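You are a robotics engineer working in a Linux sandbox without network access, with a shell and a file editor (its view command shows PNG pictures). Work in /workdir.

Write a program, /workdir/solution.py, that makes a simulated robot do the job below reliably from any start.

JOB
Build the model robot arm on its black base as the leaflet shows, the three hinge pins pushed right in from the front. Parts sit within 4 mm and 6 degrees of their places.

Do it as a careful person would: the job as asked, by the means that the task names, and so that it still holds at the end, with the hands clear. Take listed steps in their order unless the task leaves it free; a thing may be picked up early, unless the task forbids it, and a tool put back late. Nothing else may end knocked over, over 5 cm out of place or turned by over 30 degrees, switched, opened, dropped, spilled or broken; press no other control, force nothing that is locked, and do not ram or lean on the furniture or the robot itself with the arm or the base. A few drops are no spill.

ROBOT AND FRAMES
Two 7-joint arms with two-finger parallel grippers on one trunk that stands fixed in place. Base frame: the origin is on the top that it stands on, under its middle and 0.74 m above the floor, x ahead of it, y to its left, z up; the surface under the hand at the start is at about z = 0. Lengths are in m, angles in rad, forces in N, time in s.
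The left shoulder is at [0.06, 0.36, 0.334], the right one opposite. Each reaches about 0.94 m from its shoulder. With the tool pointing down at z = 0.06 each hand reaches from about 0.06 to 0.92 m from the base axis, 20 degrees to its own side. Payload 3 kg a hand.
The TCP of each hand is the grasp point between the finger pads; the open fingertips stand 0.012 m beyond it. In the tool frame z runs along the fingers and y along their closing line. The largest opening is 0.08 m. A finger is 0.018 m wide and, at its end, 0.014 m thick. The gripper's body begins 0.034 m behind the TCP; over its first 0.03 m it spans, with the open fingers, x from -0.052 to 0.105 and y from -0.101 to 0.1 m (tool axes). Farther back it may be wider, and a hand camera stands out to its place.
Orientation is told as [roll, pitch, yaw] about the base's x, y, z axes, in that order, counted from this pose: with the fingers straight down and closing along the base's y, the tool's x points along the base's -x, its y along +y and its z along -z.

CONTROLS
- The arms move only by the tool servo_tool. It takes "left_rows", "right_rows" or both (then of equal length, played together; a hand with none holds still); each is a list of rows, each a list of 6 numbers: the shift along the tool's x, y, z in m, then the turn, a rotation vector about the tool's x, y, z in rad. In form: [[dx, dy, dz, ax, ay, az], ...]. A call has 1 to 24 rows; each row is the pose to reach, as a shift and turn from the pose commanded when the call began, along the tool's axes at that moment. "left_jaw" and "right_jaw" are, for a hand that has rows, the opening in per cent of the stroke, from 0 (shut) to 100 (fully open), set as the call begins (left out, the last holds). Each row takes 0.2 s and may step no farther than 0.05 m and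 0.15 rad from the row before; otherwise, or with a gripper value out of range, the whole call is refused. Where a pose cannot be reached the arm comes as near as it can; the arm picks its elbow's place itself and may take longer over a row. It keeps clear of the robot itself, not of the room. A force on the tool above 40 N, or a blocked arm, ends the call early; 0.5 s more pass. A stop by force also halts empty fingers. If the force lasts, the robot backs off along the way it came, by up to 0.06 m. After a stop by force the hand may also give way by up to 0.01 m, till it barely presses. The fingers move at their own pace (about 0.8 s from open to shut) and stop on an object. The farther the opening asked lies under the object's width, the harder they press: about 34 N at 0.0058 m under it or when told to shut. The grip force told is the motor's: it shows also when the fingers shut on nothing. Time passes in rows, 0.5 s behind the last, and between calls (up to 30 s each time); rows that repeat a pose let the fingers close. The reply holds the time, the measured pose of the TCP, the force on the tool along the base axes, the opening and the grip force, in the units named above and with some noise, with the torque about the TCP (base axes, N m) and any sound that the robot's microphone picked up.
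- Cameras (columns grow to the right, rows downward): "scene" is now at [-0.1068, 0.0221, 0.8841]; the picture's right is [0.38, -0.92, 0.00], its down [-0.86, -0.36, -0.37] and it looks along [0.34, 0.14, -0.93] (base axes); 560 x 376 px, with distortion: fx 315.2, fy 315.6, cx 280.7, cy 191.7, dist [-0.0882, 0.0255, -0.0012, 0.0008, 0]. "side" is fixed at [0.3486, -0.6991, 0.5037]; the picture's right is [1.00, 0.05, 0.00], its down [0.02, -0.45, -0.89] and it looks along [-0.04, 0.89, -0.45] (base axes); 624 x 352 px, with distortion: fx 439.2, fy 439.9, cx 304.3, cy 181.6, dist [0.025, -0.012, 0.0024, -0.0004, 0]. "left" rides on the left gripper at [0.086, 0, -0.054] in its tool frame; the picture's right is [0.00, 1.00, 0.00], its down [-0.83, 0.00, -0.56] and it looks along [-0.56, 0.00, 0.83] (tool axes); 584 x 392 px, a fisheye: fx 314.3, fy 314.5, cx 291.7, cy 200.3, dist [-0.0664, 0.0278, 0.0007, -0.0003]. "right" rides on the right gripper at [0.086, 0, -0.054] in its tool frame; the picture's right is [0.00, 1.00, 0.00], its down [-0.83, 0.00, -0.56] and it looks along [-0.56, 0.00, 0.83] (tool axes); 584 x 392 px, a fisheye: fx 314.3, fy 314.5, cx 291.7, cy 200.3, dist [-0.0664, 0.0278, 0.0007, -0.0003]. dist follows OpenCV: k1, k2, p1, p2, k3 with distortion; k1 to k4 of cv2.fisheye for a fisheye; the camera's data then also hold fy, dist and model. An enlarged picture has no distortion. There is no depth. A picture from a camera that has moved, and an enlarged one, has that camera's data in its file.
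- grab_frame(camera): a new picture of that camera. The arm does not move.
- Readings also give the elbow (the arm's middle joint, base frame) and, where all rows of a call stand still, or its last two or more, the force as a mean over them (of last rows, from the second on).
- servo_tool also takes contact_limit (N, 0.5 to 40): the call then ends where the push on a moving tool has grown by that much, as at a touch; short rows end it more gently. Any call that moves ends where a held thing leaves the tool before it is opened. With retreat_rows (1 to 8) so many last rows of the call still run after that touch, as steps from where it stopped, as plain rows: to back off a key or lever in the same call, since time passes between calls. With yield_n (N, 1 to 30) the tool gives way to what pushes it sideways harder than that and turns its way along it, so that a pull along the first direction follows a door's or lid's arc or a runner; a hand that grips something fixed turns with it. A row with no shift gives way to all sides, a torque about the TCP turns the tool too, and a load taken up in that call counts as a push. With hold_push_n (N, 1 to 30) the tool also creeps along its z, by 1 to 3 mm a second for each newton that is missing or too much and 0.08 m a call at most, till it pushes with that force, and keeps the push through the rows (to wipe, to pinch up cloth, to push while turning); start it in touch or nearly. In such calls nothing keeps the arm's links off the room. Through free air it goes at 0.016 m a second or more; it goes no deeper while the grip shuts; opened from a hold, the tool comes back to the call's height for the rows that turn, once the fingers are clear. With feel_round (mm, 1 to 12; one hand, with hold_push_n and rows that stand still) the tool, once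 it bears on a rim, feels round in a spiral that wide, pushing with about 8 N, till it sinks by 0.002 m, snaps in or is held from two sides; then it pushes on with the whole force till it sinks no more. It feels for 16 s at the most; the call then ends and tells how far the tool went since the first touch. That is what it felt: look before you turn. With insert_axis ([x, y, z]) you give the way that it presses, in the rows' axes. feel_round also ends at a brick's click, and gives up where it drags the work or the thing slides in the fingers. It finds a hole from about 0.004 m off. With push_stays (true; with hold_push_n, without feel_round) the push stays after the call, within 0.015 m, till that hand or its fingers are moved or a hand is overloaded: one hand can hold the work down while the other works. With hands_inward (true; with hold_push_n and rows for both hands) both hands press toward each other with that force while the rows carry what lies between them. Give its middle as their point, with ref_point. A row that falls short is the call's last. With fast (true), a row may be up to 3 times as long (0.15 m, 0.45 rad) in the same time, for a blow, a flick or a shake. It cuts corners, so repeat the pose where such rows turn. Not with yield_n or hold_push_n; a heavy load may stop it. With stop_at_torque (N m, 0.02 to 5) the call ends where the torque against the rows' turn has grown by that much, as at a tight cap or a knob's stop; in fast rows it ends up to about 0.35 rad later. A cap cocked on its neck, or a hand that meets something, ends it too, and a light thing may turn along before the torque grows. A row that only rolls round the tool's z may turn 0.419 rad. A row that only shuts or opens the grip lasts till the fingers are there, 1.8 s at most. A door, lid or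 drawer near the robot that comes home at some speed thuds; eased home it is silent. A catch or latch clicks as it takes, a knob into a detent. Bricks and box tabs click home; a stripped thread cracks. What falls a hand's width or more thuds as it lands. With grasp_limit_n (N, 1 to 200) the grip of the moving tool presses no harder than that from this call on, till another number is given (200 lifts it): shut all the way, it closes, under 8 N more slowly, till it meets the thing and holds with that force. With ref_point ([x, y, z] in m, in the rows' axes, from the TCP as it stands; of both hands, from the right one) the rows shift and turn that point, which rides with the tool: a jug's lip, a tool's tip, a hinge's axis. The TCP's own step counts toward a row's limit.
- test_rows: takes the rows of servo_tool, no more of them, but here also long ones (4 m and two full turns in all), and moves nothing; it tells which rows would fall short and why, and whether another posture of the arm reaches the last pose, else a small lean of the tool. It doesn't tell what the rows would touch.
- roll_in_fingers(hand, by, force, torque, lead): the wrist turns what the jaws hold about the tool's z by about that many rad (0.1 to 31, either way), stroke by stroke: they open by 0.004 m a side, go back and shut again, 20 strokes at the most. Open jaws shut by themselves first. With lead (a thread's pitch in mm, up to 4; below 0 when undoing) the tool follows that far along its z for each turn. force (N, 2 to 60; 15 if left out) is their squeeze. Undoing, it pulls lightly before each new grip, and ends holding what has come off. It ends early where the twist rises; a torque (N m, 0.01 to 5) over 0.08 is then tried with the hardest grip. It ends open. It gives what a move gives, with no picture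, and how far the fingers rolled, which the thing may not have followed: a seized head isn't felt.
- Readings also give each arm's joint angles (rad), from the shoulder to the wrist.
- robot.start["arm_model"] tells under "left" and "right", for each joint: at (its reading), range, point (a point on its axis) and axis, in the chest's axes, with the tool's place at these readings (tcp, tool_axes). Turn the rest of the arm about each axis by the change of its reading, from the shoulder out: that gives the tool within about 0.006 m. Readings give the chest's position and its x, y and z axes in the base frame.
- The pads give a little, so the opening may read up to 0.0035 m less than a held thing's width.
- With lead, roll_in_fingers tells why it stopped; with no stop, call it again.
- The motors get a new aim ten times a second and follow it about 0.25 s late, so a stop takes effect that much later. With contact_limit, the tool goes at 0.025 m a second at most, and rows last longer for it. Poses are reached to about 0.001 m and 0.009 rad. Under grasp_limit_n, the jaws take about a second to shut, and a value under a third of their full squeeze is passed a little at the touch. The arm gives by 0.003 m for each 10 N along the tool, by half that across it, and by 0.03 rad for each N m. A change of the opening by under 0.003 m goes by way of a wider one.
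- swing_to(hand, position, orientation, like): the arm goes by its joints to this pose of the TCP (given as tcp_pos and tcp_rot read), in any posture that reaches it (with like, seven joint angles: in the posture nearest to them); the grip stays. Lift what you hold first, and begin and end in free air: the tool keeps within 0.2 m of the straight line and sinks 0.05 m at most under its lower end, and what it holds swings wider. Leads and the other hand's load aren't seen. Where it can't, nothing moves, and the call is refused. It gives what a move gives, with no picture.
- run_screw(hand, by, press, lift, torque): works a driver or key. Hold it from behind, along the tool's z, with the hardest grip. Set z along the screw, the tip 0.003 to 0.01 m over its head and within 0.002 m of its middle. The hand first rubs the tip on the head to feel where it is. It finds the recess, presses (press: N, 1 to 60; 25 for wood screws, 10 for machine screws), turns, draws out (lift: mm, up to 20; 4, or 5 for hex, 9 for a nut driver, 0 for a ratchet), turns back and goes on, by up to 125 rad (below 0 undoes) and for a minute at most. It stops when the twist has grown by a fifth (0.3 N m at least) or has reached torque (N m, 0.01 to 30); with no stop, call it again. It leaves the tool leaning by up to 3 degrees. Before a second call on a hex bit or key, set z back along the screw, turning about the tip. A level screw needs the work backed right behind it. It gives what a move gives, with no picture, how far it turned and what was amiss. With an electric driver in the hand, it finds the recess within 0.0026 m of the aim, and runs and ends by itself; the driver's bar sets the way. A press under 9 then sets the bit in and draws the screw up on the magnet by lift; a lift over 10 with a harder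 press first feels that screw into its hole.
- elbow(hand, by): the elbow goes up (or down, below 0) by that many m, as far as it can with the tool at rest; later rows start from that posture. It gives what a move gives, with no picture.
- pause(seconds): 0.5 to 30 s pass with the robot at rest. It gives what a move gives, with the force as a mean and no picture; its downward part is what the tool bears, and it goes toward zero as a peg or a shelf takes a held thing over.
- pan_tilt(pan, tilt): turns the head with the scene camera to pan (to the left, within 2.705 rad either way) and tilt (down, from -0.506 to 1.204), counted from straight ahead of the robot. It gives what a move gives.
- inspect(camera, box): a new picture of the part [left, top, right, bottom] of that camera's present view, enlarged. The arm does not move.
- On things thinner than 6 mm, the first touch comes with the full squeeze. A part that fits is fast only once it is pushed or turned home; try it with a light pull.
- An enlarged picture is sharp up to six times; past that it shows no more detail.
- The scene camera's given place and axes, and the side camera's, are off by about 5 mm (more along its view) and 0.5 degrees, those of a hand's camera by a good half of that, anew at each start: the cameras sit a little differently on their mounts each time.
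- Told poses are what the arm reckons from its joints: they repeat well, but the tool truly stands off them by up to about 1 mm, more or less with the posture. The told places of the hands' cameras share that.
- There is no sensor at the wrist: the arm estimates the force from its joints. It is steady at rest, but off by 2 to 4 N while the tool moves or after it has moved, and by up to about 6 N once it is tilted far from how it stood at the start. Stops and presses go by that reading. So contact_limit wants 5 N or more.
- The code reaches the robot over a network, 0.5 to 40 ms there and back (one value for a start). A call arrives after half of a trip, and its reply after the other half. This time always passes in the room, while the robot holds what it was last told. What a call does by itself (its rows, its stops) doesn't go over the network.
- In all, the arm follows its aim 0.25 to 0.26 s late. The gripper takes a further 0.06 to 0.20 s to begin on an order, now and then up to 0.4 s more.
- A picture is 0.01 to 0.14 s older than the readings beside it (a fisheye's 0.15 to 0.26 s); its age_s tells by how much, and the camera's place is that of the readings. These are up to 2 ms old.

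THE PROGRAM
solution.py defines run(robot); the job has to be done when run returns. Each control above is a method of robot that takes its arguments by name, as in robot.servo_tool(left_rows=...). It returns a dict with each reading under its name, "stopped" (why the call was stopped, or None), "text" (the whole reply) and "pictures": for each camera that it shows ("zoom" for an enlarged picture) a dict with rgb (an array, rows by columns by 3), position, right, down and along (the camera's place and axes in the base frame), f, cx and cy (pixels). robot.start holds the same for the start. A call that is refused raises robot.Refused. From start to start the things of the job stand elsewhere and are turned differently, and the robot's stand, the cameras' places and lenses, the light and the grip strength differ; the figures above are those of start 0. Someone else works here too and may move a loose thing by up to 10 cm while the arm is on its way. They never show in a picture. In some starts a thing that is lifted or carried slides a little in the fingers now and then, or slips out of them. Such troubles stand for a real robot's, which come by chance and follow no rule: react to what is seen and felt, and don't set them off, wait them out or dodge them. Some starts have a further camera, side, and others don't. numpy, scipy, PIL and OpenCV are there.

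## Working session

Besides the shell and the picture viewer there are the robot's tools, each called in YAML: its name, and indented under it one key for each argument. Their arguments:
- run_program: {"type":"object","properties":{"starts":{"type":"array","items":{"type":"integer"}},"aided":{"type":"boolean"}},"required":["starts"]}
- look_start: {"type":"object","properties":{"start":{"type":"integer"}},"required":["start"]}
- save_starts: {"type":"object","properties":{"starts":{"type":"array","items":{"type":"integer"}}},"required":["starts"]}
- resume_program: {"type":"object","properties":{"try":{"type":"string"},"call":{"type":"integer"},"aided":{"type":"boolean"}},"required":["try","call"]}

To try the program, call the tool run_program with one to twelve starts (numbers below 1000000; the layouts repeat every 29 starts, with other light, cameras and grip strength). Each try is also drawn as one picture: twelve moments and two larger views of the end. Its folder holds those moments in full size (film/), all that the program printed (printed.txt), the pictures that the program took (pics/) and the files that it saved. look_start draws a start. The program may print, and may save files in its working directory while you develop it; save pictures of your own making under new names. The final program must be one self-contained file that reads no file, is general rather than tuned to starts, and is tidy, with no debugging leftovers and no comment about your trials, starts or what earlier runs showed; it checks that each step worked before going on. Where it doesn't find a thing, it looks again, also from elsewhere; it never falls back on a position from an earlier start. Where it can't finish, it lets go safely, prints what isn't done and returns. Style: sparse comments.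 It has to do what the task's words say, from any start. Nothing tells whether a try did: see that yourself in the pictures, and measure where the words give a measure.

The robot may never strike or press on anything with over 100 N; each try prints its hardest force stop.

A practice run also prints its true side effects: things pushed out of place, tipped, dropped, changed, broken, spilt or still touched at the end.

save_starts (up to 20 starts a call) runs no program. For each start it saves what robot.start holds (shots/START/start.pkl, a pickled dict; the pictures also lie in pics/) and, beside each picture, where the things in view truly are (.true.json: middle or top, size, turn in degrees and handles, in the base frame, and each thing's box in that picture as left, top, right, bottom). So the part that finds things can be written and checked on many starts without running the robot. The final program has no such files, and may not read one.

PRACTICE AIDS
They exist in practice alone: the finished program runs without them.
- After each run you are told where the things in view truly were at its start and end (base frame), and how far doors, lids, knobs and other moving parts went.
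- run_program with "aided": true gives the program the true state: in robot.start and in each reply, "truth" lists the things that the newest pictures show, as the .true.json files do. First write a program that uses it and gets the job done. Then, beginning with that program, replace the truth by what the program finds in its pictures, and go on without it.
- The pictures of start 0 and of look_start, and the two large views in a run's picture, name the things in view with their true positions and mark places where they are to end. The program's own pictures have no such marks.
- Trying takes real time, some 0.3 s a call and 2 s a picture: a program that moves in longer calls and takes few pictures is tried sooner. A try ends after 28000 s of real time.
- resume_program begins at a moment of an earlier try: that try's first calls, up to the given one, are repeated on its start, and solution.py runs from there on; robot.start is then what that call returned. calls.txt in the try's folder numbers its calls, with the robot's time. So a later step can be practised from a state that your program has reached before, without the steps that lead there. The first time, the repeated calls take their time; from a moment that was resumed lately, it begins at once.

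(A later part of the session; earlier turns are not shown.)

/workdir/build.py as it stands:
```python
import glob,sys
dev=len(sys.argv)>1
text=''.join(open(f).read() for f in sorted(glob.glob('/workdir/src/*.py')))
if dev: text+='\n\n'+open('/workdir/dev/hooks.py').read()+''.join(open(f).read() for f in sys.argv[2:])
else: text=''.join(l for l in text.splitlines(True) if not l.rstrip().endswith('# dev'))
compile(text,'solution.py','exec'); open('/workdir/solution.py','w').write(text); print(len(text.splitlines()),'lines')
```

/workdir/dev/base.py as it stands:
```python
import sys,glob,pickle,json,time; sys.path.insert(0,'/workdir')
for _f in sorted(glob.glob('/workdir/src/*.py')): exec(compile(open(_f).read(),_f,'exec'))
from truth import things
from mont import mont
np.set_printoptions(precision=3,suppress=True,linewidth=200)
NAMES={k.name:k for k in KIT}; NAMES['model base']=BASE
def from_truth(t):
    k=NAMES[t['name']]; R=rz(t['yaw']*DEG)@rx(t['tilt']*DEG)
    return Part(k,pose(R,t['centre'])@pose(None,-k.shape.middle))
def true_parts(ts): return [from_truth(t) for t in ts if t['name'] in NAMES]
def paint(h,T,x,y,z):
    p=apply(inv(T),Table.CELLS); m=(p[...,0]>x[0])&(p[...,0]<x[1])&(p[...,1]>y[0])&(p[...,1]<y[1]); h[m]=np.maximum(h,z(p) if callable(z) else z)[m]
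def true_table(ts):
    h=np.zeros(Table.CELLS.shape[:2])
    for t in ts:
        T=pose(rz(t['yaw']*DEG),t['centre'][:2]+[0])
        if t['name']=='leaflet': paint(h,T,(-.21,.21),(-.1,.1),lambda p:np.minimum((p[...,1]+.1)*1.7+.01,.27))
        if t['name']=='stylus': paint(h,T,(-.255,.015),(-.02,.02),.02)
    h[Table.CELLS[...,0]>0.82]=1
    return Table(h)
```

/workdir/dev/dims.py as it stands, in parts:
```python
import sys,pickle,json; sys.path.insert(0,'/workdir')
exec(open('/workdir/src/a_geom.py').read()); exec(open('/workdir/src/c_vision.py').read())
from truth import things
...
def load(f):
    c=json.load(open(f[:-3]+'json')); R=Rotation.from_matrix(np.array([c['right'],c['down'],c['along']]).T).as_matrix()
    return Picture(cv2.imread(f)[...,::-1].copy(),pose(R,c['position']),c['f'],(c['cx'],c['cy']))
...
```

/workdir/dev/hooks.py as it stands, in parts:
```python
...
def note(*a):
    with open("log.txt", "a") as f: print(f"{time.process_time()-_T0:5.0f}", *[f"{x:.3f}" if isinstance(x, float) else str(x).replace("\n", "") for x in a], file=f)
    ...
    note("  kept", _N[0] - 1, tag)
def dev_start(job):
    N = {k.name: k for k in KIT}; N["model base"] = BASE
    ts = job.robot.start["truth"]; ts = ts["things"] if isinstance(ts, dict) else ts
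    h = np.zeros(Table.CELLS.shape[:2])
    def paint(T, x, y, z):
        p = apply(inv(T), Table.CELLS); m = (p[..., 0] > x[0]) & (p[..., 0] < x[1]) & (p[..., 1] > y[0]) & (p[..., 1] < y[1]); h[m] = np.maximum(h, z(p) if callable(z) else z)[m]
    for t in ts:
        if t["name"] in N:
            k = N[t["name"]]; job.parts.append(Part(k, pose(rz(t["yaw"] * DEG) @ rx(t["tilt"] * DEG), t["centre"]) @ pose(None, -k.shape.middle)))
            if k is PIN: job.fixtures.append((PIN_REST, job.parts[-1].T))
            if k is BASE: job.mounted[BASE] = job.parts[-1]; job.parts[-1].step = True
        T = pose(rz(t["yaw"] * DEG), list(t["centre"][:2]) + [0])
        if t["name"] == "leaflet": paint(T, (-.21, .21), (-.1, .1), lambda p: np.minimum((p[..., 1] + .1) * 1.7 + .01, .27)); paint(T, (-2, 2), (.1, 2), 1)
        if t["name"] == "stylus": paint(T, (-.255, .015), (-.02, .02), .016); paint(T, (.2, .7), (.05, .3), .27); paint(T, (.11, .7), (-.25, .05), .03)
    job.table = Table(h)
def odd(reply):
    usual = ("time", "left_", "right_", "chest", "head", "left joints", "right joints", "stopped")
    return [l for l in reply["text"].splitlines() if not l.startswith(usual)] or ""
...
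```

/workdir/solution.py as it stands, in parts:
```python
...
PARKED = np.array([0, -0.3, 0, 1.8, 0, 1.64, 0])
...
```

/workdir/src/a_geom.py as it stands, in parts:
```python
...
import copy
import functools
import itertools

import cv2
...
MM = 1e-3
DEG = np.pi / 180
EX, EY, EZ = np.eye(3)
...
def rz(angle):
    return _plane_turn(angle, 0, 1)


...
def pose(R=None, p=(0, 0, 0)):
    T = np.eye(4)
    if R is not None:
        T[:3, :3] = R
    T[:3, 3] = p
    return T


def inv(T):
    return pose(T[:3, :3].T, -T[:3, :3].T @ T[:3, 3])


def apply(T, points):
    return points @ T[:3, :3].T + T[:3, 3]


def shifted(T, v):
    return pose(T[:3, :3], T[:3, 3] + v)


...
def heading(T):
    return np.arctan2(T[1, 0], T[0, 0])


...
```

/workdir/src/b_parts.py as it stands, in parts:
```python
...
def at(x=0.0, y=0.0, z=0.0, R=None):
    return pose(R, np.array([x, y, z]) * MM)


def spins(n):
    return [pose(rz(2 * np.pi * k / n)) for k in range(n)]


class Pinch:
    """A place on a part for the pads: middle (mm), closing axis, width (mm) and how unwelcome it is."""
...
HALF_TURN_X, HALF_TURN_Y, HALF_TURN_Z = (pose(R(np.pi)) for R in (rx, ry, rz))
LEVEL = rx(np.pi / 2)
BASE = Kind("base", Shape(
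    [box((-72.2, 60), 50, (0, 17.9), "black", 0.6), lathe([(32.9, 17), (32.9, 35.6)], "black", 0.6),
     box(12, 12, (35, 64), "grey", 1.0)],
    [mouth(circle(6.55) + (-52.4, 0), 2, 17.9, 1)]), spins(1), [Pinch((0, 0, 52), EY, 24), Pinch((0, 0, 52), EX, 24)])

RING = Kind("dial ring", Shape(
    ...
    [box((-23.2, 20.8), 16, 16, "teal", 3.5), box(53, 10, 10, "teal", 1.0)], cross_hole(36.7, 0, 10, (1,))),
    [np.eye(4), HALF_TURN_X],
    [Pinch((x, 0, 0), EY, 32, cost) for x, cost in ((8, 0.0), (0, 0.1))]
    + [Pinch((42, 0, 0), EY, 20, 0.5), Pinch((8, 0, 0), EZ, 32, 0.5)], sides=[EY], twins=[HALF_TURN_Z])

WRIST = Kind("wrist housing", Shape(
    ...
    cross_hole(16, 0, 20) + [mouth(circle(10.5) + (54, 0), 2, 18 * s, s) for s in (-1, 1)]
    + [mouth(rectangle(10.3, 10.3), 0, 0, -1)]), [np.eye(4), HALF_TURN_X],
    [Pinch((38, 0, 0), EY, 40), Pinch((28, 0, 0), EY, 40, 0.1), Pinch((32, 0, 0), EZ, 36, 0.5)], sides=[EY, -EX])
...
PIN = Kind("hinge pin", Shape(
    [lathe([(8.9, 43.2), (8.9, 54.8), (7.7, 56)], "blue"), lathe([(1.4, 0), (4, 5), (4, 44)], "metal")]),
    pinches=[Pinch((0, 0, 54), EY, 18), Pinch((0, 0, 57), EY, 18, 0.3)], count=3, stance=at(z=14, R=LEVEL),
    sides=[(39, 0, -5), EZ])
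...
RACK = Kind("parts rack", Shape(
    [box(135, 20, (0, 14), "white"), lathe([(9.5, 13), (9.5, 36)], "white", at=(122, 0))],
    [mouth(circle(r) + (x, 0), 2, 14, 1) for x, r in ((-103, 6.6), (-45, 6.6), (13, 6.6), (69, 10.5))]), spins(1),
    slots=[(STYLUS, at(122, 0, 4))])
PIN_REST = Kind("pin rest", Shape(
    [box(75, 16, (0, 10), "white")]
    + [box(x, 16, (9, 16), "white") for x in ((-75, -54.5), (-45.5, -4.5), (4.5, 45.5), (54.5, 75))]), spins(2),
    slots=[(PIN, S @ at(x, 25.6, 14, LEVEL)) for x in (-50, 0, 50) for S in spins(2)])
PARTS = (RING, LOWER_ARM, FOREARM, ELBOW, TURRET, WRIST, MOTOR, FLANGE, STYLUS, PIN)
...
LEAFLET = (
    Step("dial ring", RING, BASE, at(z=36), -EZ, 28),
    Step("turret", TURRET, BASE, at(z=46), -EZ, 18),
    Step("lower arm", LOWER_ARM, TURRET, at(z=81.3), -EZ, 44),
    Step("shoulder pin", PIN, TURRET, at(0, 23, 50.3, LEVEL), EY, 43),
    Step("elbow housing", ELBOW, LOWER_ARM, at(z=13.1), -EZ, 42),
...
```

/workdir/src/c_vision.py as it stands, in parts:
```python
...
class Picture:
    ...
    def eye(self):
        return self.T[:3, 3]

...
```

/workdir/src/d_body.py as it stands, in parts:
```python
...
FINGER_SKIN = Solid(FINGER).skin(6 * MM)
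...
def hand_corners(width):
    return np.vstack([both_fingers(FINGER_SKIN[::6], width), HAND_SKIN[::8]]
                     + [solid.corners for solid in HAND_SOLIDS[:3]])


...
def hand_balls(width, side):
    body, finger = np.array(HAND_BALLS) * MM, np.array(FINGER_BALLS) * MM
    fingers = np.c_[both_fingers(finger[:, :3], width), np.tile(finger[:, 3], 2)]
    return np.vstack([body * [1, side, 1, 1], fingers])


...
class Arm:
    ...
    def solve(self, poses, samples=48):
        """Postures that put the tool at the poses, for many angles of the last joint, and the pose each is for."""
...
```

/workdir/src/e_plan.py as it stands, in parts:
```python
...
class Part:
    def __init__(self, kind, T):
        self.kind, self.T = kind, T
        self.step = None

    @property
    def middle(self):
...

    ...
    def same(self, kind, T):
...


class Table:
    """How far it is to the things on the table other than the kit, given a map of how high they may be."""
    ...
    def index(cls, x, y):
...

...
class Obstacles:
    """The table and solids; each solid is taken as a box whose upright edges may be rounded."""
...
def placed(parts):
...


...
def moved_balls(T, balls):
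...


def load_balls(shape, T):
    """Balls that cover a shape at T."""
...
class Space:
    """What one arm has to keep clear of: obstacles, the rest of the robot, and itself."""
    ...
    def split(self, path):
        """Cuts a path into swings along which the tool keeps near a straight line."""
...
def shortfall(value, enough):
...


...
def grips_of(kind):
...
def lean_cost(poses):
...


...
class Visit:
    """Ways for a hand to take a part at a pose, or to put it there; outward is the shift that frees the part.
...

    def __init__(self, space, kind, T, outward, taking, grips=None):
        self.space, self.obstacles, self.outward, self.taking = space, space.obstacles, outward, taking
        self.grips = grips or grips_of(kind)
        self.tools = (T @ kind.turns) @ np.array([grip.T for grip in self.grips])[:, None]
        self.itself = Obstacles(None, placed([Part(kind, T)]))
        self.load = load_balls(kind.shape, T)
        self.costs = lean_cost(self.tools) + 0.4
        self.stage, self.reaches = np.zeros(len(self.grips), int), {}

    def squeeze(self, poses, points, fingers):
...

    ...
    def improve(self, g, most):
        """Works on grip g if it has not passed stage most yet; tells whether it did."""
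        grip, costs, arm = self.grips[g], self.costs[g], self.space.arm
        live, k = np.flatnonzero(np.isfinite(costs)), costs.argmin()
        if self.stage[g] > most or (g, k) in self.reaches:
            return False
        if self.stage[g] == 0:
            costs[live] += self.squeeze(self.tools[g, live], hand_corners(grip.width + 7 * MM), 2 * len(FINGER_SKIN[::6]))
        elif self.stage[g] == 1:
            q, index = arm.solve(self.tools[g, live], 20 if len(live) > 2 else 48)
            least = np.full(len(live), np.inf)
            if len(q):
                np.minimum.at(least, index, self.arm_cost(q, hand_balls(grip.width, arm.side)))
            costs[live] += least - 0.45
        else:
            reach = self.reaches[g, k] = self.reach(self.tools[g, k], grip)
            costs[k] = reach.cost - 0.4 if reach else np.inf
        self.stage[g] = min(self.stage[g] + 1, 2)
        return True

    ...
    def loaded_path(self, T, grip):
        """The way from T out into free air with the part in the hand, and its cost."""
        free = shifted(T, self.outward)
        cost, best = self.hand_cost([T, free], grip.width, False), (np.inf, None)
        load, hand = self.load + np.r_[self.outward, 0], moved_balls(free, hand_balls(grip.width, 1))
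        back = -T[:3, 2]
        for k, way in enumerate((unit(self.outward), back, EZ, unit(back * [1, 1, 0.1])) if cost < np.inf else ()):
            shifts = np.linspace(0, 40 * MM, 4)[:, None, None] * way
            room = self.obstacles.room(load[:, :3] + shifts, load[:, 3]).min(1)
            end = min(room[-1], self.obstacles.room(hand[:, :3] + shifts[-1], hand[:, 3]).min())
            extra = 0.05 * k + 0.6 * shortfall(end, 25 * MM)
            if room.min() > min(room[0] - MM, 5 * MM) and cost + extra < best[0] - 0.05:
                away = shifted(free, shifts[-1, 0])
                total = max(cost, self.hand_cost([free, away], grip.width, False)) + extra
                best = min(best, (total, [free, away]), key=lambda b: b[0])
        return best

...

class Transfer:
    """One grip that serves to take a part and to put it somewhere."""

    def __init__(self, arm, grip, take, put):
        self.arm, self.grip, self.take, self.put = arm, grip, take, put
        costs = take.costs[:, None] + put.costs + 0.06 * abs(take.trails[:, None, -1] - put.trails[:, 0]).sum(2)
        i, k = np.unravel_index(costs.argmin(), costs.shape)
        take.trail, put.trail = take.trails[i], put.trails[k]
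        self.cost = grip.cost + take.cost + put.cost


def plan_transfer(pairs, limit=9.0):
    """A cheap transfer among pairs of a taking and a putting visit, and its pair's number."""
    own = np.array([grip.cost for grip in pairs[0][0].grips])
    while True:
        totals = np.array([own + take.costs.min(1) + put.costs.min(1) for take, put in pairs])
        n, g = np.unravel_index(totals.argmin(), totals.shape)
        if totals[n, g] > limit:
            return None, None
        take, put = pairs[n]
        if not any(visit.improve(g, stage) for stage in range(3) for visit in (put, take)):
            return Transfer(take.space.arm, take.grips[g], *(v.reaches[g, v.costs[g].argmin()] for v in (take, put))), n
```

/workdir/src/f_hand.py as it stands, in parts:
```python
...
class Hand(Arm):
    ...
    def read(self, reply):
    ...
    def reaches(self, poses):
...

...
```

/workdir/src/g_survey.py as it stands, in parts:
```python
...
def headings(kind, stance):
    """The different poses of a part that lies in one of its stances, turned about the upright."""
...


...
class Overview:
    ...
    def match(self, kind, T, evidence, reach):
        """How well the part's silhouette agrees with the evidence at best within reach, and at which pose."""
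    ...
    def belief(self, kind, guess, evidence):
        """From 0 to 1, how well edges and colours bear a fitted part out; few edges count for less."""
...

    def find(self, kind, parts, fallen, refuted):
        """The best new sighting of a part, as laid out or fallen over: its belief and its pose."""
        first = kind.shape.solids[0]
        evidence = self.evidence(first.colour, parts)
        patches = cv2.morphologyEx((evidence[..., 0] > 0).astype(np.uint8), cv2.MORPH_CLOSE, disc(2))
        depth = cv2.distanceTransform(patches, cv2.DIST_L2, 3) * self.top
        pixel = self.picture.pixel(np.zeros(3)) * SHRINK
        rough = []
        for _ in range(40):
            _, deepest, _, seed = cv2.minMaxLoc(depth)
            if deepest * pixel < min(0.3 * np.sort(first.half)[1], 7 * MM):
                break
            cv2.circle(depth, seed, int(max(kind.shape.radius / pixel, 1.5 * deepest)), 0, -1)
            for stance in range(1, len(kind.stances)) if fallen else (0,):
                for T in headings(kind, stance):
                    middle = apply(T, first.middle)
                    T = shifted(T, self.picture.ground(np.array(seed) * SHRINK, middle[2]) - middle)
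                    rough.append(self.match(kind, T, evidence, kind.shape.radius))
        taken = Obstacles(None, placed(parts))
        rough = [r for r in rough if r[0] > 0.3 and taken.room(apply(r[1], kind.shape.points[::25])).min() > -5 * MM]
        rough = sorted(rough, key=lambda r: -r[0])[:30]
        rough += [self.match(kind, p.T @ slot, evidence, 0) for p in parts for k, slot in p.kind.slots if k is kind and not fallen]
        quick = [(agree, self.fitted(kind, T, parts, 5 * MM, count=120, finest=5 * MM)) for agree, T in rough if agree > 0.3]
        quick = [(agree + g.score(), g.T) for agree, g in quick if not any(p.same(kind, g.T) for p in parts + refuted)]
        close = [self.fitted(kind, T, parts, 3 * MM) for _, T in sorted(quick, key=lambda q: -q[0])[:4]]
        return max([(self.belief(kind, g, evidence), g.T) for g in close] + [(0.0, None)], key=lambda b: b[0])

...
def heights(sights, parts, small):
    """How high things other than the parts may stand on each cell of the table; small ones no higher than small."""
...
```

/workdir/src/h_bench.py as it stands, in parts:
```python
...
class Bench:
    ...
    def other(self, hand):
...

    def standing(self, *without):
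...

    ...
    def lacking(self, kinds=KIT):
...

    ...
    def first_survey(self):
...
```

```bash
cd /workdir && export OMP_NUM_THREADS=1 OPENBLAS_NUM_THREADS=1 && python - <<'E'
p='/workdir/src/g_survey.py'; s=open(p).read()
s=s.replace('''        rough += [self.match(kind, p.T @ slot, evidence, 0) for p in parts for k, slot in p.kind.slots if k is kind and not fallen]
''','''        slots = [Part(k, p.T @ slot) for p in parts for k, slot in p.kind.slots if k is kind and not fallen]
        rough += [self.match(kind, slot.T, evidence, 0) for slot in slots]
''')
s=s.replace('''        return max([(self.belief(kind, g, evidence), g.T) for g in close] + [(0.0, None)], key=lambda b: b[0])''','''        found = [(self.belief(kind, g, evidence) + 0.1 * any(slot.same(kind, g.T) for slot in slots), g.T) for g in close]
        return max(found, key=lambda f: f[0], default=(0.0, None))''')
open(p,'w').write(s)

p='/workdir/src/b_parts.py'; s=open(p).read()
s=s.replace('''    [np.eye(4), HALF_TURN_X],
    [Pinch((x, 0, 0), EY, 32, cost)''','''    spins(1),
    [Pinch((x, 0, 0), EY, 32, cost)''')
s=s.replace("sides=[EY], twins=[HALF_TURN_Z])","sides=[EY],\n    twins=[HALF_TURN_Z, pose(LEVEL), pose(LEVEL) @ HALF_TURN_Y])")
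s=s.replace("0, 0, -1)]), [np.eye(4), HALF_TURN_X],","0, 0, -1)]), spins(1),")
open(p,'w').write(s)

p='/workdir/src/e_plan.py'; s=open(p).read()
s=s.replace('''        self.kind, self.T = kind, T
        self.step = None
''','''        self.kind, self.T, self.step = kind, T, step
        self.moves = 0
''').replace("    def __init__(self, kind, T):\n","    def __init__(self, kind, T, step=None):\n")
s=s.replace('''    def __init__(self, space, kind, T, outward, taking, grips=None):
        self.space, self.obstacles, self.outward, self.taking = space, space.obstacles, outward, taking
        self.grips = grips or grips_of(kind)
        self.tools = (T @ kind.turns) @ np.array([grip.T for grip in self.grips])[:, None]
        self.itself = Obstacles(None, placed([Part(kind, T)]))
        self.load = load_balls(kind.shape, T)
        self.costs = lean_cost(self.tools) + 0.4
        self.stage, self.reaches = np.zeros(len(self.grips), int), {}
''','''    def __init__(self, space, part, outward, taking, grips=None):
        self.space, self.obstacles, self.part, self.outward, self.taking = space, space.obstacles, part, outward, taking
        self.grips = grips or grips_of(part.kind)
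        self.tools = (part.T @ part.kind.turns) @ np.array([grip.T for grip in self.grips])[:, None]
        self.itself = Obstacles(None, placed([part]))
        self.costs = lean_cost(self.tools) + 0.4
        self.least, self.stage, self.reaches = self.costs.min(1), np.zeros(len(self.grips), int), {}
''')
s=s.replace('''        self.stage[g] = min(self.stage[g] + 1, 2)
''','''        self.least[g], self.stage[g] = costs.min(), min(self.stage[g] + 1, 2)
''')
s=s.replace('''        load, hand = self.load + np.r_[self.outward, 0], moved_balls(free, hand_balls(grip.width, 1))
''','''        load = load_balls(self.part.kind.shape, shifted(self.part.T, self.outward))
        hand = moved_balls(free, hand_balls(grip.width, 1))
''')
a=s.index("class Transfer:")
s=s[:a]+'''class Transfer:
    """One grip for the visits of a leg: to take a part, to put it somewhere, or both."""

    def __init__(self, leg, g):
        self.hand, self.grip, self.part, self.goal = leg[0].space.arm, leg[0].grips[g], leg[0].part, leg[-1].part
        take, put = self.take, self.put = [v.reaches[g, v.costs[g].argmin()] for v in (leg[0], leg[-1])]
        if len(leg) > 1:
            costs = take.costs[:, None] + put.costs + 0.06 * abs(take.trails[:, None, -1] - put.trails[:, 0]).sum(2)
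            i, k = np.unravel_index(costs.argmin(), costs.shape)
            take.trail, put.trail = take.trails[i], put.trails[k]
        else:
            put.trail = put.trails[np.argmin(put.costs + 0.06 * abs(put.trails[:, 0] - self.hand.q).sum(1))]


def cheapest(options, limit):
    """The cost and the transfers of the best option; an option is an extra cost and the legs to go one by one."""
    own = np.array([grip.cost for grip in options[0][1][0][0].grips]) if options else None

    def totals(leg):
        return own + sum(visit.least for visit in leg)

    def total(n):
        return options[n][0] + sum(totals(leg).min() for leg in options[n][1])

    queue = sorted((total(n), n) for n in range(len(options)))
    while queue and queue[0][0] < limit:
        cost, n = queue[0]
        chosen = [(leg, totals(leg).argmin()) for leg in options[n][1]]
        if total(n) <= cost and not any(visit.improve(g, stage) for stage in range(3)
                                        for leg, g in chosen[::-1] for visit in leg[::-1]):
            return total(n), [Transfer(leg, g) for leg, g in chosen]
        heapq.heapreplace(queue, (total(n), n))
    return np.inf, None
'''
open(p,'w').write(s)
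p='/workdir/src/a_geom.py'; s=open(p).read()
s=s.replace("import functools\n","import functools\nimport heapq\n")
open(p,'w').write(s)
E
cat > src/i_planner.py <<'E'


# ---------------------------------------------------------------- what to do next

UP, DOWN_TO_TABLE = 40 * MM * EZ, 25 * MM * EZ
DETOUR = 1.5


class Planner(Bench):
    """Chooses hands, grips and, where no grip serves both ends, a place to set a part down and grip it anew."""

    def fitted(self, step):
        return next((p for p in self.parts if p.step is step), None)

    def loose(self, kind):
        return [p for p in self.parts if p.kind is kind and not p.step]

    def host(self, step, parts=None):
        return next(p for p in parts or self.parts if p.kind is step.host and (p.step or p.kind is BASE))

    def goal(self, step, parts=None):
        return self.host(step, parts).T @ step.place

    def way(self, step, parts=None):
        return self.host(step, parts).T[:3, :3] @ step.way

    def ahead(self, due):
        """The parts as they will stand when a step is due (None: at the end)."""
        parts, n = self.standing(), LEAFLET.index(due) if due else len(LEAFLET)
        for step in LEAFLET[:n]:
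            if not self.fitted(step):
                parts.append(Part(step.kind, self.goal(step, parts), step))
        return [p for p in parts if p.step or p.kind not in PARTS or any(p.kind is s.kind for s in LEAFLET[n:])]

    def spaces(self, parts, without):
        obstacles = Obstacles(self.table, placed([p for p in parts if p is not without]))
        return [Space(hand, obstacles, self.other(hand).column) for hand in self.hands]

    def fitting(self, space, step, parts, grips=None):
        outward = -self.way(step, parts) * (step.depth + 6 * MM)
        return Visit(space, Part(step.kind, self.goal(step, parts), step), outward, False, grips)

    def spots(self, part):
        """Free places on the table that are handy for one arm or the other, with their costs."""
        cells = Table.CELLS[::5, ::5].reshape(-1, 3)
        things = Obstacles(None, placed(self.standing(part))).room(cells + 8 * MM * EZ, ample=0.2)
        room = np.minimum(things, self.table.field[0, ::5, ::5].ravel() * MM) - part.kind.shape.radius
        away = np.linalg.norm(cells - self.host(LEAFLET[0]).middle, axis=1)
        costs = np.where(room > 10 * MM, 2 * shortfall(room, 80 * MM) + 6 * shortfall(away, 0.3), np.inf)
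        spots = []
        for hand in self.hands * 2:
            handy = costs + ((np.linalg.norm((cells - hand.shoulder)[:, :2], axis=1) - 0.42) / 0.25) ** 2
            k = handy.argmin()
            if handy[k] < np.inf:
                spots.append((0.3 * costs[k], cells[k]))
                costs[np.linalg.norm(cells - cells[k], axis=1) < 0.1] = np.inf
        return spots

    def restings(self, part):
        """Poses in which the part can be left on the table, with their costs."""
        kind, out = part.kind, []
        for cost, spot in self.spots(part):
            for stance, T in enumerate(kind.stances):
                poses = headings(kind, stance) if apply(T, kind.shape.corners)[:, 2].min() < MM else []
                out += [(cost + (stance > 0), Part(kind, shifted(T, spot - apply(T, kind.shape.middle) * [1, 1, 0])))
                        for T in poses[::1 + len(poses) // 13]]
        return out

    def direct(self, step, candidates, limit):
        parts = self.ahead(step)
        return cheapest([(0, [(Visit(space, part, UP, True), self.fitting(space, step, parts))])
                         for part in candidates for space in self.spaces(parts, part)], limit)

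    def detour(self, step, candidates, limit):
        """Takes a part now and sets it down where it can be gripped well when the step is due."""
        parts, options = self.ahead(step), []
        for part in candidates:
            now, then = self.spaces(self.standing(), part), self.spaces(parts, part)
            takes = [Visit(space, part, UP, True) for space in now]
            fits = [self.fitting(space, step, parts) for space in then]
            for cost, resting in self.restings(part):
                firsts = [(take, Visit(take.space, resting, DOWN_TO_TABLE, False)) for take in takes]
                seconds = [(Visit(put.space, resting, UP, True), put) for put in fits]
                options += [(cost + DETOUR * (1 + part.moves), legs) for legs in itertools.product(firsts, seconds)]
        return cheapest(options, limit)

    def aside(self, candidates):
        """Any way to move one of the parts to a free place."""
        options = []
        for part in candidates:
            takes = [Visit(space, part, UP, True) for space in self.spaces(self.standing(), part)]
            options += [(cost + part.moves, [(take, Visit(take.space, resting, DOWN_TO_TABLE, False))])
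                        for cost, resting in self.restings(part) for take in takes]
        return cheapest(options, 12)

    def plan(self, step):
        candidates = self.loose(step.kind)
        cost, transfers = self.direct(step, candidates, 9)
        if cost > 3:
            transfers = self.detour(step, candidates, min(cost, 16))[1] or transfers
        return transfers and transfers[0]
E
cat > dev/sim.py <<'E'
"""offline rehearsal of the planner on true layouts"""
exec(open('/workdir/dev/sv.py').read())
import os
def setup(s):
    d=pickle.load(open(f'/workdir/shots/{s}/start.pkl','rb')); ts=things(s)
    class R: start=d
    j=Planner(R)
    for h in j.hands: h.q=PARKED.copy()
    if os.path.exists(f'/workdir/dev/map{s}.pkl'):
        h,ps=pickle.load(open(f'/workdir/dev/map{s}.pkl','rb')); j.parts=[Part(NAMES[n],T) for n,T in ps]
    else:
        j.parts=true_parts(ts); h=np.zeros(Table.CELLS.shape[:2]); x,y=Table.CELLS[...,0],Table.CELLS[...,1]
        pins=[p for p in j.parts if p.kind is PIN]; mid=sorted(pins,key=lambda p:p.middle[1])[1]
        j.parts.append(Part(PIN_REST,mid.T@inv(at(0,25.6,14,LEVEL))))
        for t in ts:
            T=pose(rz(t['yaw']*DEG),t['centre'][:2]+[0])
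            if t['name']=='leaflet': paint(h,T,(-.21,.21),(-.1,.1),lambda p:np.clip((p[...,1]+.105)*1.9,.06,.27)); paint(h,T,(-.22,.22),(.1,.4),.27)
            if t['name']=='stylus': j.parts.append(Part(RACK,T@at(-122))); paint(h,T,(.2,.7),(.05,.3),.27); paint(h,T,(.11,.7),(-.25,.05),.04)
        edge=max(p.middle[1] for p in j.parts)+.15; h[y>edge]=.14; h[(y>edge+.06)&(x>.34)]=.48
        h[x>.785]=1.5; h[(x<-.08)&(h==0)]=.016
        for c,r in (((0,.36),.1),((0,-.36),.1),((-.03,0),.07)): h[(np.hypot(x-c[0],y-c[1])<r)&(h==0)]=.016
    j.table=Table(h); return j
ln=lambda T:np.arccos(np.clip(-T[2,2],-1,1))/DEG
def run(s):
    j=setup(s); B=j.host(LEAFLET[0]); t0=time.time()
    line=f'{s:2d} {B.T[0,3]:.2f},{B.T[1,3]:.2f},{heading(B.T)/DEG:4.0f} '
    for st in LEAFLET:
        c,tr=j.direct(st,j.loose(st.kind),9); txt=f'{c:.1f}' if tr else 'X'
        if c>3:
            c2,tr2=j.detour(st,j.loose(st.kind),min(c,16))
            if tr2: txt+=f'>{c2:.1f}'; tr=tr2
        if not tr:
            part=j.loose(st.kind)[0]; sp=j.spaces(j.parts,part)
            cp=cheapest([(0,[(j.fitting(x,st,j.parts),)]) for x in sp],9)[0]
            ct=cheapest([(0,[(Visit(x,p,UP,True),)]) for p in j.loose(st.kind) for x in j.spaces(j.parts,p)],9)[0]
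            txt+=f'!!{st.title}(take {ct:.1f} put {cp:.1f})'
        else: part=tr[0].part
        part.T=j.goal(st); part.step=st; line+=' '+txt
    print(line,f'{time.time()-t0:.0f}s',flush=True)
if __name__=='__main__' and 'sim.py' in sys.argv[0]:
    for s in map(int,sys.argv[1:]): run(s)
E
(timeout 560 python dev/sim.py 0 1 2 3 4 5 6 7 8 9 10 11 12 13 14 > /tmp/s0.txt 2>&1 & timeout 560 python dev/sim.py 15 16 17 18 19 20 21 22 23 24 25 26 27 28 > /tmp/s1.txt 2>&1; wait); cat /tmp/s0.txt /tmp/s1.txt
```

```text
 0 0.29,0.17,-122  0.4 1.5 2.9 2.2 0.4 2.9 1.2 0.2 0.1 2.1 -0.1 1.1 -0.1 -0.3 10s
 1 0.32,-0.01,-173  0.1 0.0 1.9 1.3 -0.1 2.6 2.0 0.1 0.7 -0.0 X>1.1 1.7 0.5 -0.2 8s
 2 0.38,0.20,  -9  0.2 -0.0 1.1 1.7 1.3 2.4 1.3 -0.2 1.0 0.7 2.8 1.3 -0.2 -0.4 6s
 3 0.28,0.09, -96  0.5 -0.4 0.6 2.5 X!!elbow housing(take inf put -0.2) 2.5 1.1 -0.5 -0.6 X>1.3 -0.3 X!!wrist pin(take 2.0 put 0.7) -0.2 -0.4 19s
 4 0.29,0.13, -87  3.5 -0.0 1.6 1.6 0.3 1.3 1.9 -0.6 -0.1 0.3 0.6 1.8 -0.1 -0.4 7s
 5 0.36,0.21, -19  1.5 1.0 3.1 1.9 -0.1 2.1 1.8 -0.7 0.9 X>1.1 1.7 1.3 0.1 -0.4 7s
 6 0.39,0.20, 180  0.7 0.1 0.7 1.6 X!!elbow housing(take inf put -0.2) 2.1 X!!base motor(take -0.3 put inf) -0.3 -0.5 0.4 -0.6 0.8 0.9 -0.3 7s
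 7 0.32,0.07, -79  -0.1 0.5 1.9 1.1 -0.3 2.0 1.1 -0.6 -0.6 0.1 X!!wrist housing(take inf put -0.1) 1.4 -0.0 -0.4 5s
 8 0.33,0.18, -80  0.9 0.6 1.5 1.3 -0.6 2.2 1.0 0.4 -0.5 X>2.5 0.9 0.7 0.6 -0.4 4s
 9 0.34,0.09, -54  0.7 0.6 0.4 2.1 X!!elbow housing(take inf put -0.4) 2.0 1.2 -0.5 -0.7 -0.4 X!!wrist housing(take inf put -0.2) 1.4 -0.1 -0.4 11s
10 0.33,0.03, 177  0.4 -0.5 0.8 1.4 -0.7 2.3 X!!base motor(take 0.5 put inf) 0.4 X>4.5 0.9 X>1.6 1.9 1.1 -0.2 9s
11 0.33,0.08, -81  1.6 -0.3 0.5 1.2 -0.1 1.1 0.9 -0.5 X!!top motor(take inf put -0.3) -0.2 -0.3 0.6 -0.2 -0.4 7s
12 0.31,0.09,   0  1.2 0.3 X!!lower arm(take inf put -0.2) 1.1 -0.7 2.2 2.4 -0.4 -0.6 X!!forearm(take inf put -0.2) -0.1 1.1 0.2 -0.4 8s
13 0.27,0.04,-115  X!!dial ring(take inf put 0.2) -0.4 2.2 X!!shoulder pin(take -0.1 put 1.4) -0.6 2.2 0.9 -0.5 0.3 X>1.4 -0.4 2.0 0.7 -0.4 31s
14 0.32,0.25,  51  X!!dial ring(take inf put 0.1) 2.0 X>4.3 1.8 1.1 2.7 1.1 -0.7 -0.2 X!!forearm(take inf put -0.0) X!!wrist housing(take inf put -0.1) 0.7 -0.0 -0.3 15s
15 0.35,0.24,-166  1.5 -0.1 2.7 1.5 -0.0 1.0 2.3 0.3 0.1 2.3 X!!wrist housing(take inf put 0.0) 3.3 -0.2 -0.3 8s
16 0.33,0.21,-123  0.2 -0.1 0.9 X!!shoulder pin(take 0.2 put 2.6) 0.3 2.6 1.0 -0.4 -0.4 1.0 0.7 0.6 1.1 -0.2 20s
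17 0.29,0.40, -91  1.0 0.8 1.3 X!!shoulder pin(take -0.3 put inf) 0.3 X!!elbow pin(take -0.3 put inf) 2.4 0.0 0.6 X!!forearm(take inf put -0.1) -0.3 X!!wrist pin(take 0.5 put inf) -0.2 -0.4 25s
18 0.36,0.23, -69  0.2 1.3 0.6 1.4 -0.2 1.3 1.1 -0.4 0.6 0.6 -0.4 0.6 -0.2 -0.4 3s
19 0.32,0.12, -80  0.6 -0.7 1.3 1.7 -0.7 2.1 1.1 -0.3 0.1 -0.2 0.3 1.3 -0.2 -0.4 2s
20 0.30,0.11, -79  0.5 0.0 0.7 1.2 -0.5 1.2 0.9 -0.6 -0.3 -0.5 X!!wrist housing(take inf put -0.1) 0.8 0.4 -0.4 5s
21 0.33,0.14,  16  0.6 -0.2 0.6 1.2 -0.0 2.1 1.9 -0.4 -0.6 -0.4 2.8 1.1 -0.2 -0.4 3s
22 0.31,-0.04, -80  0.8 0.1 X>3.3 1.3 X!!elbow housing(take 0.6 put -0.4) X!!elbow pin(take 0.2 put 0.9) 1.0 -0.7 -0.6 2.1 0.4 X!!wrist pin(take 1.3 put 0.7) -0.2 -0.1 37s
23 0.25,0.07, 117  0.4 -0.7 0.5 3.4 0.4 2.0 2.1 0.4 -0.2 X>3.3 X>3.1 0.9 0.2 -0.2 10s
24 0.32,0.02,  92  0.2 X!!turret(take inf put -0.4) 0.4 1.3 0.1 1.0 1.0 -0.6 -0.7 X>1.1 X>4.0 X!!wrist pin(take 1.0 put 0.7) 0.3 -0.2 26s
25 0.33,0.17, 130  0.2 0.1 0.5 2.8 X!!elbow housing(take inf put 0.0) 2.1 1.7 -0.2 0.2 0.4 X>3.1 1.5 0.2 -0.3 9s
26 0.33,0.12,-100  0.5 0.1 0.5 1.2 X!!elbow housing(take inf put -0.2) 1.2 0.9 0.6 -0.1 X!!forearm(take inf put -0.1) X!!wrist housing(take inf put -0.1) 0.7 -0.2 -0.4 9s
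27 0.36,0.18,  89  0.5 0.2 1.9 1.2 -0.2 2.3 1.7 0.1 -0.7 X>1.9 X>1.1 1.2 0.2 -0.1 6s
28 0.32,0.10, -90  0.7 0.2 2.1 1.8 X!!elbow housing(take inf put -0.2) 2.1 1.2 -0.4 0.4 X>2.2 -0.1 0.8 1.0 -0.4 7s
```

```bash
cd /workdir && export OMP_NUM_THREADS=1 OPENBLAS_NUM_THREADS=1 && cat > dev/why2.py <<'E'
exec(open('/workdir/dev/sim.py').read())
def advance(j,title):
    for st in LEAFLET:
        if st.title.startswith(title): return st
        c,tr=j.direct(st,j.loose(st.kind),9) if st.kind.count>1 else (0,None)
        part=tr[0].part if tr else j.loose(st.kind)[0]; part.T=j.goal(st); part.step=st
def diag(v):
    arm=v.space.arm; T=v.tools.reshape(-1,4,4); w=np.repeat([g.width for g in v.grips],v.tools.shape[1]); ok=np.isfinite(lean_cost(T)); T,w=T[ok],w[ok]
    h=np.array([v.squeeze(t[None],hand_corners(x+7*MM),2*len(FINGER_SKIN[::6]))[0] for t,x in zip(T,w)]); n0=len(T); T,w=T[np.isfinite(h)],w[np.isfinite(h)]
    if not len(T): return f'{arm.name[0]}: hand 0/{n0}'
    q,i=arm.solve(T,48)
    if not len(q): return f'{arm.name[0]}: hand {len(T)}/{n0} no ik'
    room=v.space.room(q,hand_balls(w[0],arm.side),True); k=room.min(1).argmax(); b=room[k].argmin()
    own=np.r_[arm.owner,[7]*40]
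    return f'{arm.name[0]}: hand {len(T)}/{n0} ik {len(set(i))} free {len(set(i[room.min(1)>0]))} best {room[k].min()*1e3:.0f}mm ball {b}(link {own[b]}) lean {ln(T[i[k]]):.0f}'
if __name__=='__main__' and 'why2' in sys.argv[0]:
  for a in sys.argv[1:]:
    s,title=a.split(':'); j=setup(int(s)); st=advance(j,title)
    if title.endswith('motor') and title.startswith('base') or 'pin' in title:
        print(a,'PUT',*[diag(j.fitting(x,st,j.parts)) for x in j.spaces(j.parts,None)]); continue
    for p in j.loose(st.kind):
        near=sorted((Obstacles(None,placed([o])).room(apply(p.T,p.kind.shape.points[::5]),ample=.2).min(),o.kind.name) for o in j.parts if o is not p)[:2]
        print(a,p.middle[:2],f'{heading(p.T)/DEG:.0f}',*[f'{n[:6]} {d*1e3:.0f}' for d,n in near],*[diag(Visit(x,p,UP,True)) for x in j.spaces(j.parts,p)],sep=' | ')
E
python dev/why2.py 3:elbow 6:elbow 9:elbow 25:elbow 26:elbow 28:elbow 7:wrist 9:wrist 14:wrist 15:wrist 20:wrist 26:wrist 13:dial 14:dial 11:top 12:lower 12:fore 14:fore 17:fore 26:fore 24:turret "6:base motor" "10:base motor" "17:shoulder pin"
```

```text
3:elbow | [0.172 0.262] | -117 | base 82 | turret 134 | l: hand 28/78 ik 25 free 0 best -0mm ball 40(link 7) lean 60 | r: hand 28/78 ik 28 free 0 best -0mm ball 34(link 7) lean 60
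6:elbow | [0.181 0.437] | 105 | base 193 | axis m 200 | l: hand 28/78 ik 22 free 3 best 3mm ball 30(link 5) lean 70 | r: hand 28/78 ik 9 free 0 best -62mm ball 45(link 7) lean 20
9:elbow | [0.172 0.29 ] | 80 | base 155 | turret 198 | l: hand 28/78 ik 15 free 0 best -64mm ball 34(link 7) lean 30 | r: hand 28/78 ik 17 free 0 best -50mm ball 40(link 7) lean 50
25:elbow | [0.187 0.332] | 80 | forear 59 | base 115 | l: hand 28/78 ik 19 free 0 best -41mm ball 34(link 7) lean 70 | r: hand 28/78 ik 13 free 0 best -82mm ball 40(link 7) lean 50
26:elbow | [0.211 0.412] | 124 | base 176 | axis m 200 | l: hand 17/78 ik 16 free 0 best -50mm ball 34(link 7) lean 40 | r: hand 17/78 ik 9 free 0 best -45mm ball 40(link 7) lean 50
28:elbow | [0.129 0.037] | -87 | forear 50 | axis m 110 | l: hand 22/78 ik 21 free 0 best -18mm ball 40(link 7) lean 40 | r: hand 22/78 ik 22 free 0 best -12mm ball 34(link 7) lean 50
7:wrist | [0.188 0.055] | -62 | base 53 | turret 73 | l: hand 13/71 ik 12 free 0 best -1mm ball 45(link 7) lean 30 | r: hand 13/71 ik 13 free 1 best 5mm ball 40(link 7) lean 40
9:wrist | [ 0.024 -0.153] | -73 | axis m 200 | axis m 200 | l: hand 0/71 | r: hand 0/71
14:wrist | [ 0.182 -0.167] | -26 | tool f 32 | pin re 63 | l: hand 0/71 | r: hand 0/71
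15:wrist | [0.473 0.22 ] | 87 | base 17 | axis m 38 | l: hand 0/71 | r: hand 0/71
20:wrist | [ 0.065 -0.189] | -18 | tool f 97 | hinge  184 | l: hand 29/71 ik 29 free 0 best -6mm ball 41(link 7) lean 20 | r: hand 29/71 ik 29 free 0 best -5mm ball 34(link 7) lean 30
26:wrist | [ 0.189 -0.215] | 133 | hinge  82 | pin re 95 | l: hand 29/71 ik 29 free 0 best -4mm ball 41(link 7) lean 30 | r: hand 29/71 ik 29 free 0 best -4mm ball 45(link 7) lean 30
13:dial | [ 0.101 -0.021] | -134 | axis m 70 | base 70 | l: hand 327/1008 ik 324 free 0 best -10mm ball 46(link 7) lean 40 | r: hand 327/1008 ik 321 free 0 best -10mm ball 46(link 7) lean 40
14:dial | [0.182 0.373] | 170 | lower  36 | forear 67 | l: hand 344/1008 ik 197 free 0 best -15mm ball 48(link 7) lean 30 | r: hand 344/1008 ik 266 free 0 best -15mm ball 48(link 7) lean 30
11:top | [ 0.18  -0.326] | 120 | forear 86 | wrist  126 | l: hand 777/1920 ik 761 free 6 best 10mm ball 52(link 7) lean 65 | r: hand 777/1920 ik 433 free 6 best 10mm ball 52(link 7) lean 65
12:lower | [0.367 0.223] | -92 | elbow  56 | forear 67 | l: hand 1/422 ik 1 free 1 best 11mm ball 30(link 5) lean 50 | r: hand 1/422 ik 1 free 1 best 11mm ball 30(link 5) lean 50
12:fore | [0.443 0.085] | -84 | base 59 | parts  73 | l: hand 0/95 | r: hand 0/95
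14:fore | [0.124 0.235] | 49 | base 82 | axis m 121 | l: hand 45/95 ik 45 free 0 best -21mm ball 41(link 7) lean 30 | r: hand 45/95 ik 44 free 0 best -16mm ball 34(link 7) lean 40
17:fore | [0.009 0.185] | 118 | tool f 108 | axis m 200 | l: hand 1/95 ik 1 free 0 best -4mm ball 46(link 7) lean 0 | r: hand 1/95 ik 1 free 0 best -4mm ball 46(link 7) lean 0
26:fore | [ 0.165 -0.031] | -112 | base 94 | wrist  94 | l: hand 45/95 ik 45 free 3 best 7mm ball 40(link 7) lean 40 | r: hand 45/95 ik 41 free 2 best 4mm ball 34(link 7) lean 30
24:turret | [0.163 0.276] | 96 | axis m 117 | lower  146 | l: hand 94/144 ik 55 free 10 best 12mm ball 55(link 7) lean 60 | r: hand 94/144 ik 86 free 12 best 12mm ball 55(link 7) lean 60
6:base motor PUT l: hand 0/1920 r: hand 0/1920
10:base motor PUT l: hand 3/1920 ik 3 free 2 best 17mm ball 33(link 6) lean 35 r: hand 3/1920 ik 3 free 2 best 17mm ball 33(link 6) lean 35
17:shoulder pin PUT l: hand 497/1684 ik 331 free 51 best 40mm ball 0(link 0) lean 60 r: hand 497/1684 ik 278 free 20 best 19mm ball 48(link 7) lean 31
```

```bash
cd /workdir && export OMP_NUM_THREADS=1 OPENBLAS_NUM_THREADS=1
python - <<'E'
p='/workdir/dev/hooks.py'; s=open(p).read()
a=s.index("def dev_start"); b=s.index("def odd(")
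s=s[:a]+'''_S = [0]
def keep_survey(job, sights):
    _S[0] += 1
    if _S[0] == 1: pickle.dump((heights(sights, job.parts, 0.06), [(p.kind.name, p.T) for p in job.parts]), open("map.pkl", "wb"))
    out = [dict(name=s.camera.name, rgb=cv2.imencode(".jpg", s.picture.rgb.clip(0, 255).round().astype(np.uint8), [1, 95])[1], blind=np.packbits(s.picture.blind), T=s.picture.T, f=s.picture.f, centre=s.picture.centre) for s in sights]
    pickle.dump(dict(pics=out, parts=[(p.kind.name, p.T) for p in job.parts]), open(f"survey{_S[0]}.pkl", "wb"))
    note("survey", _S[0], len(sights), "lacking", [k.name for k in job.lacking()])
'''+s[b:]
open(p,'w').write(s)
E
mv src/j_job.py dev/old_job.py; cat > dev/x_survey.py <<'E'
def run(robot):
    job = Planner(robot)
    job.first_survey()
E
python build.py dev dev/x_survey.py
```

```text
1928 lines
```

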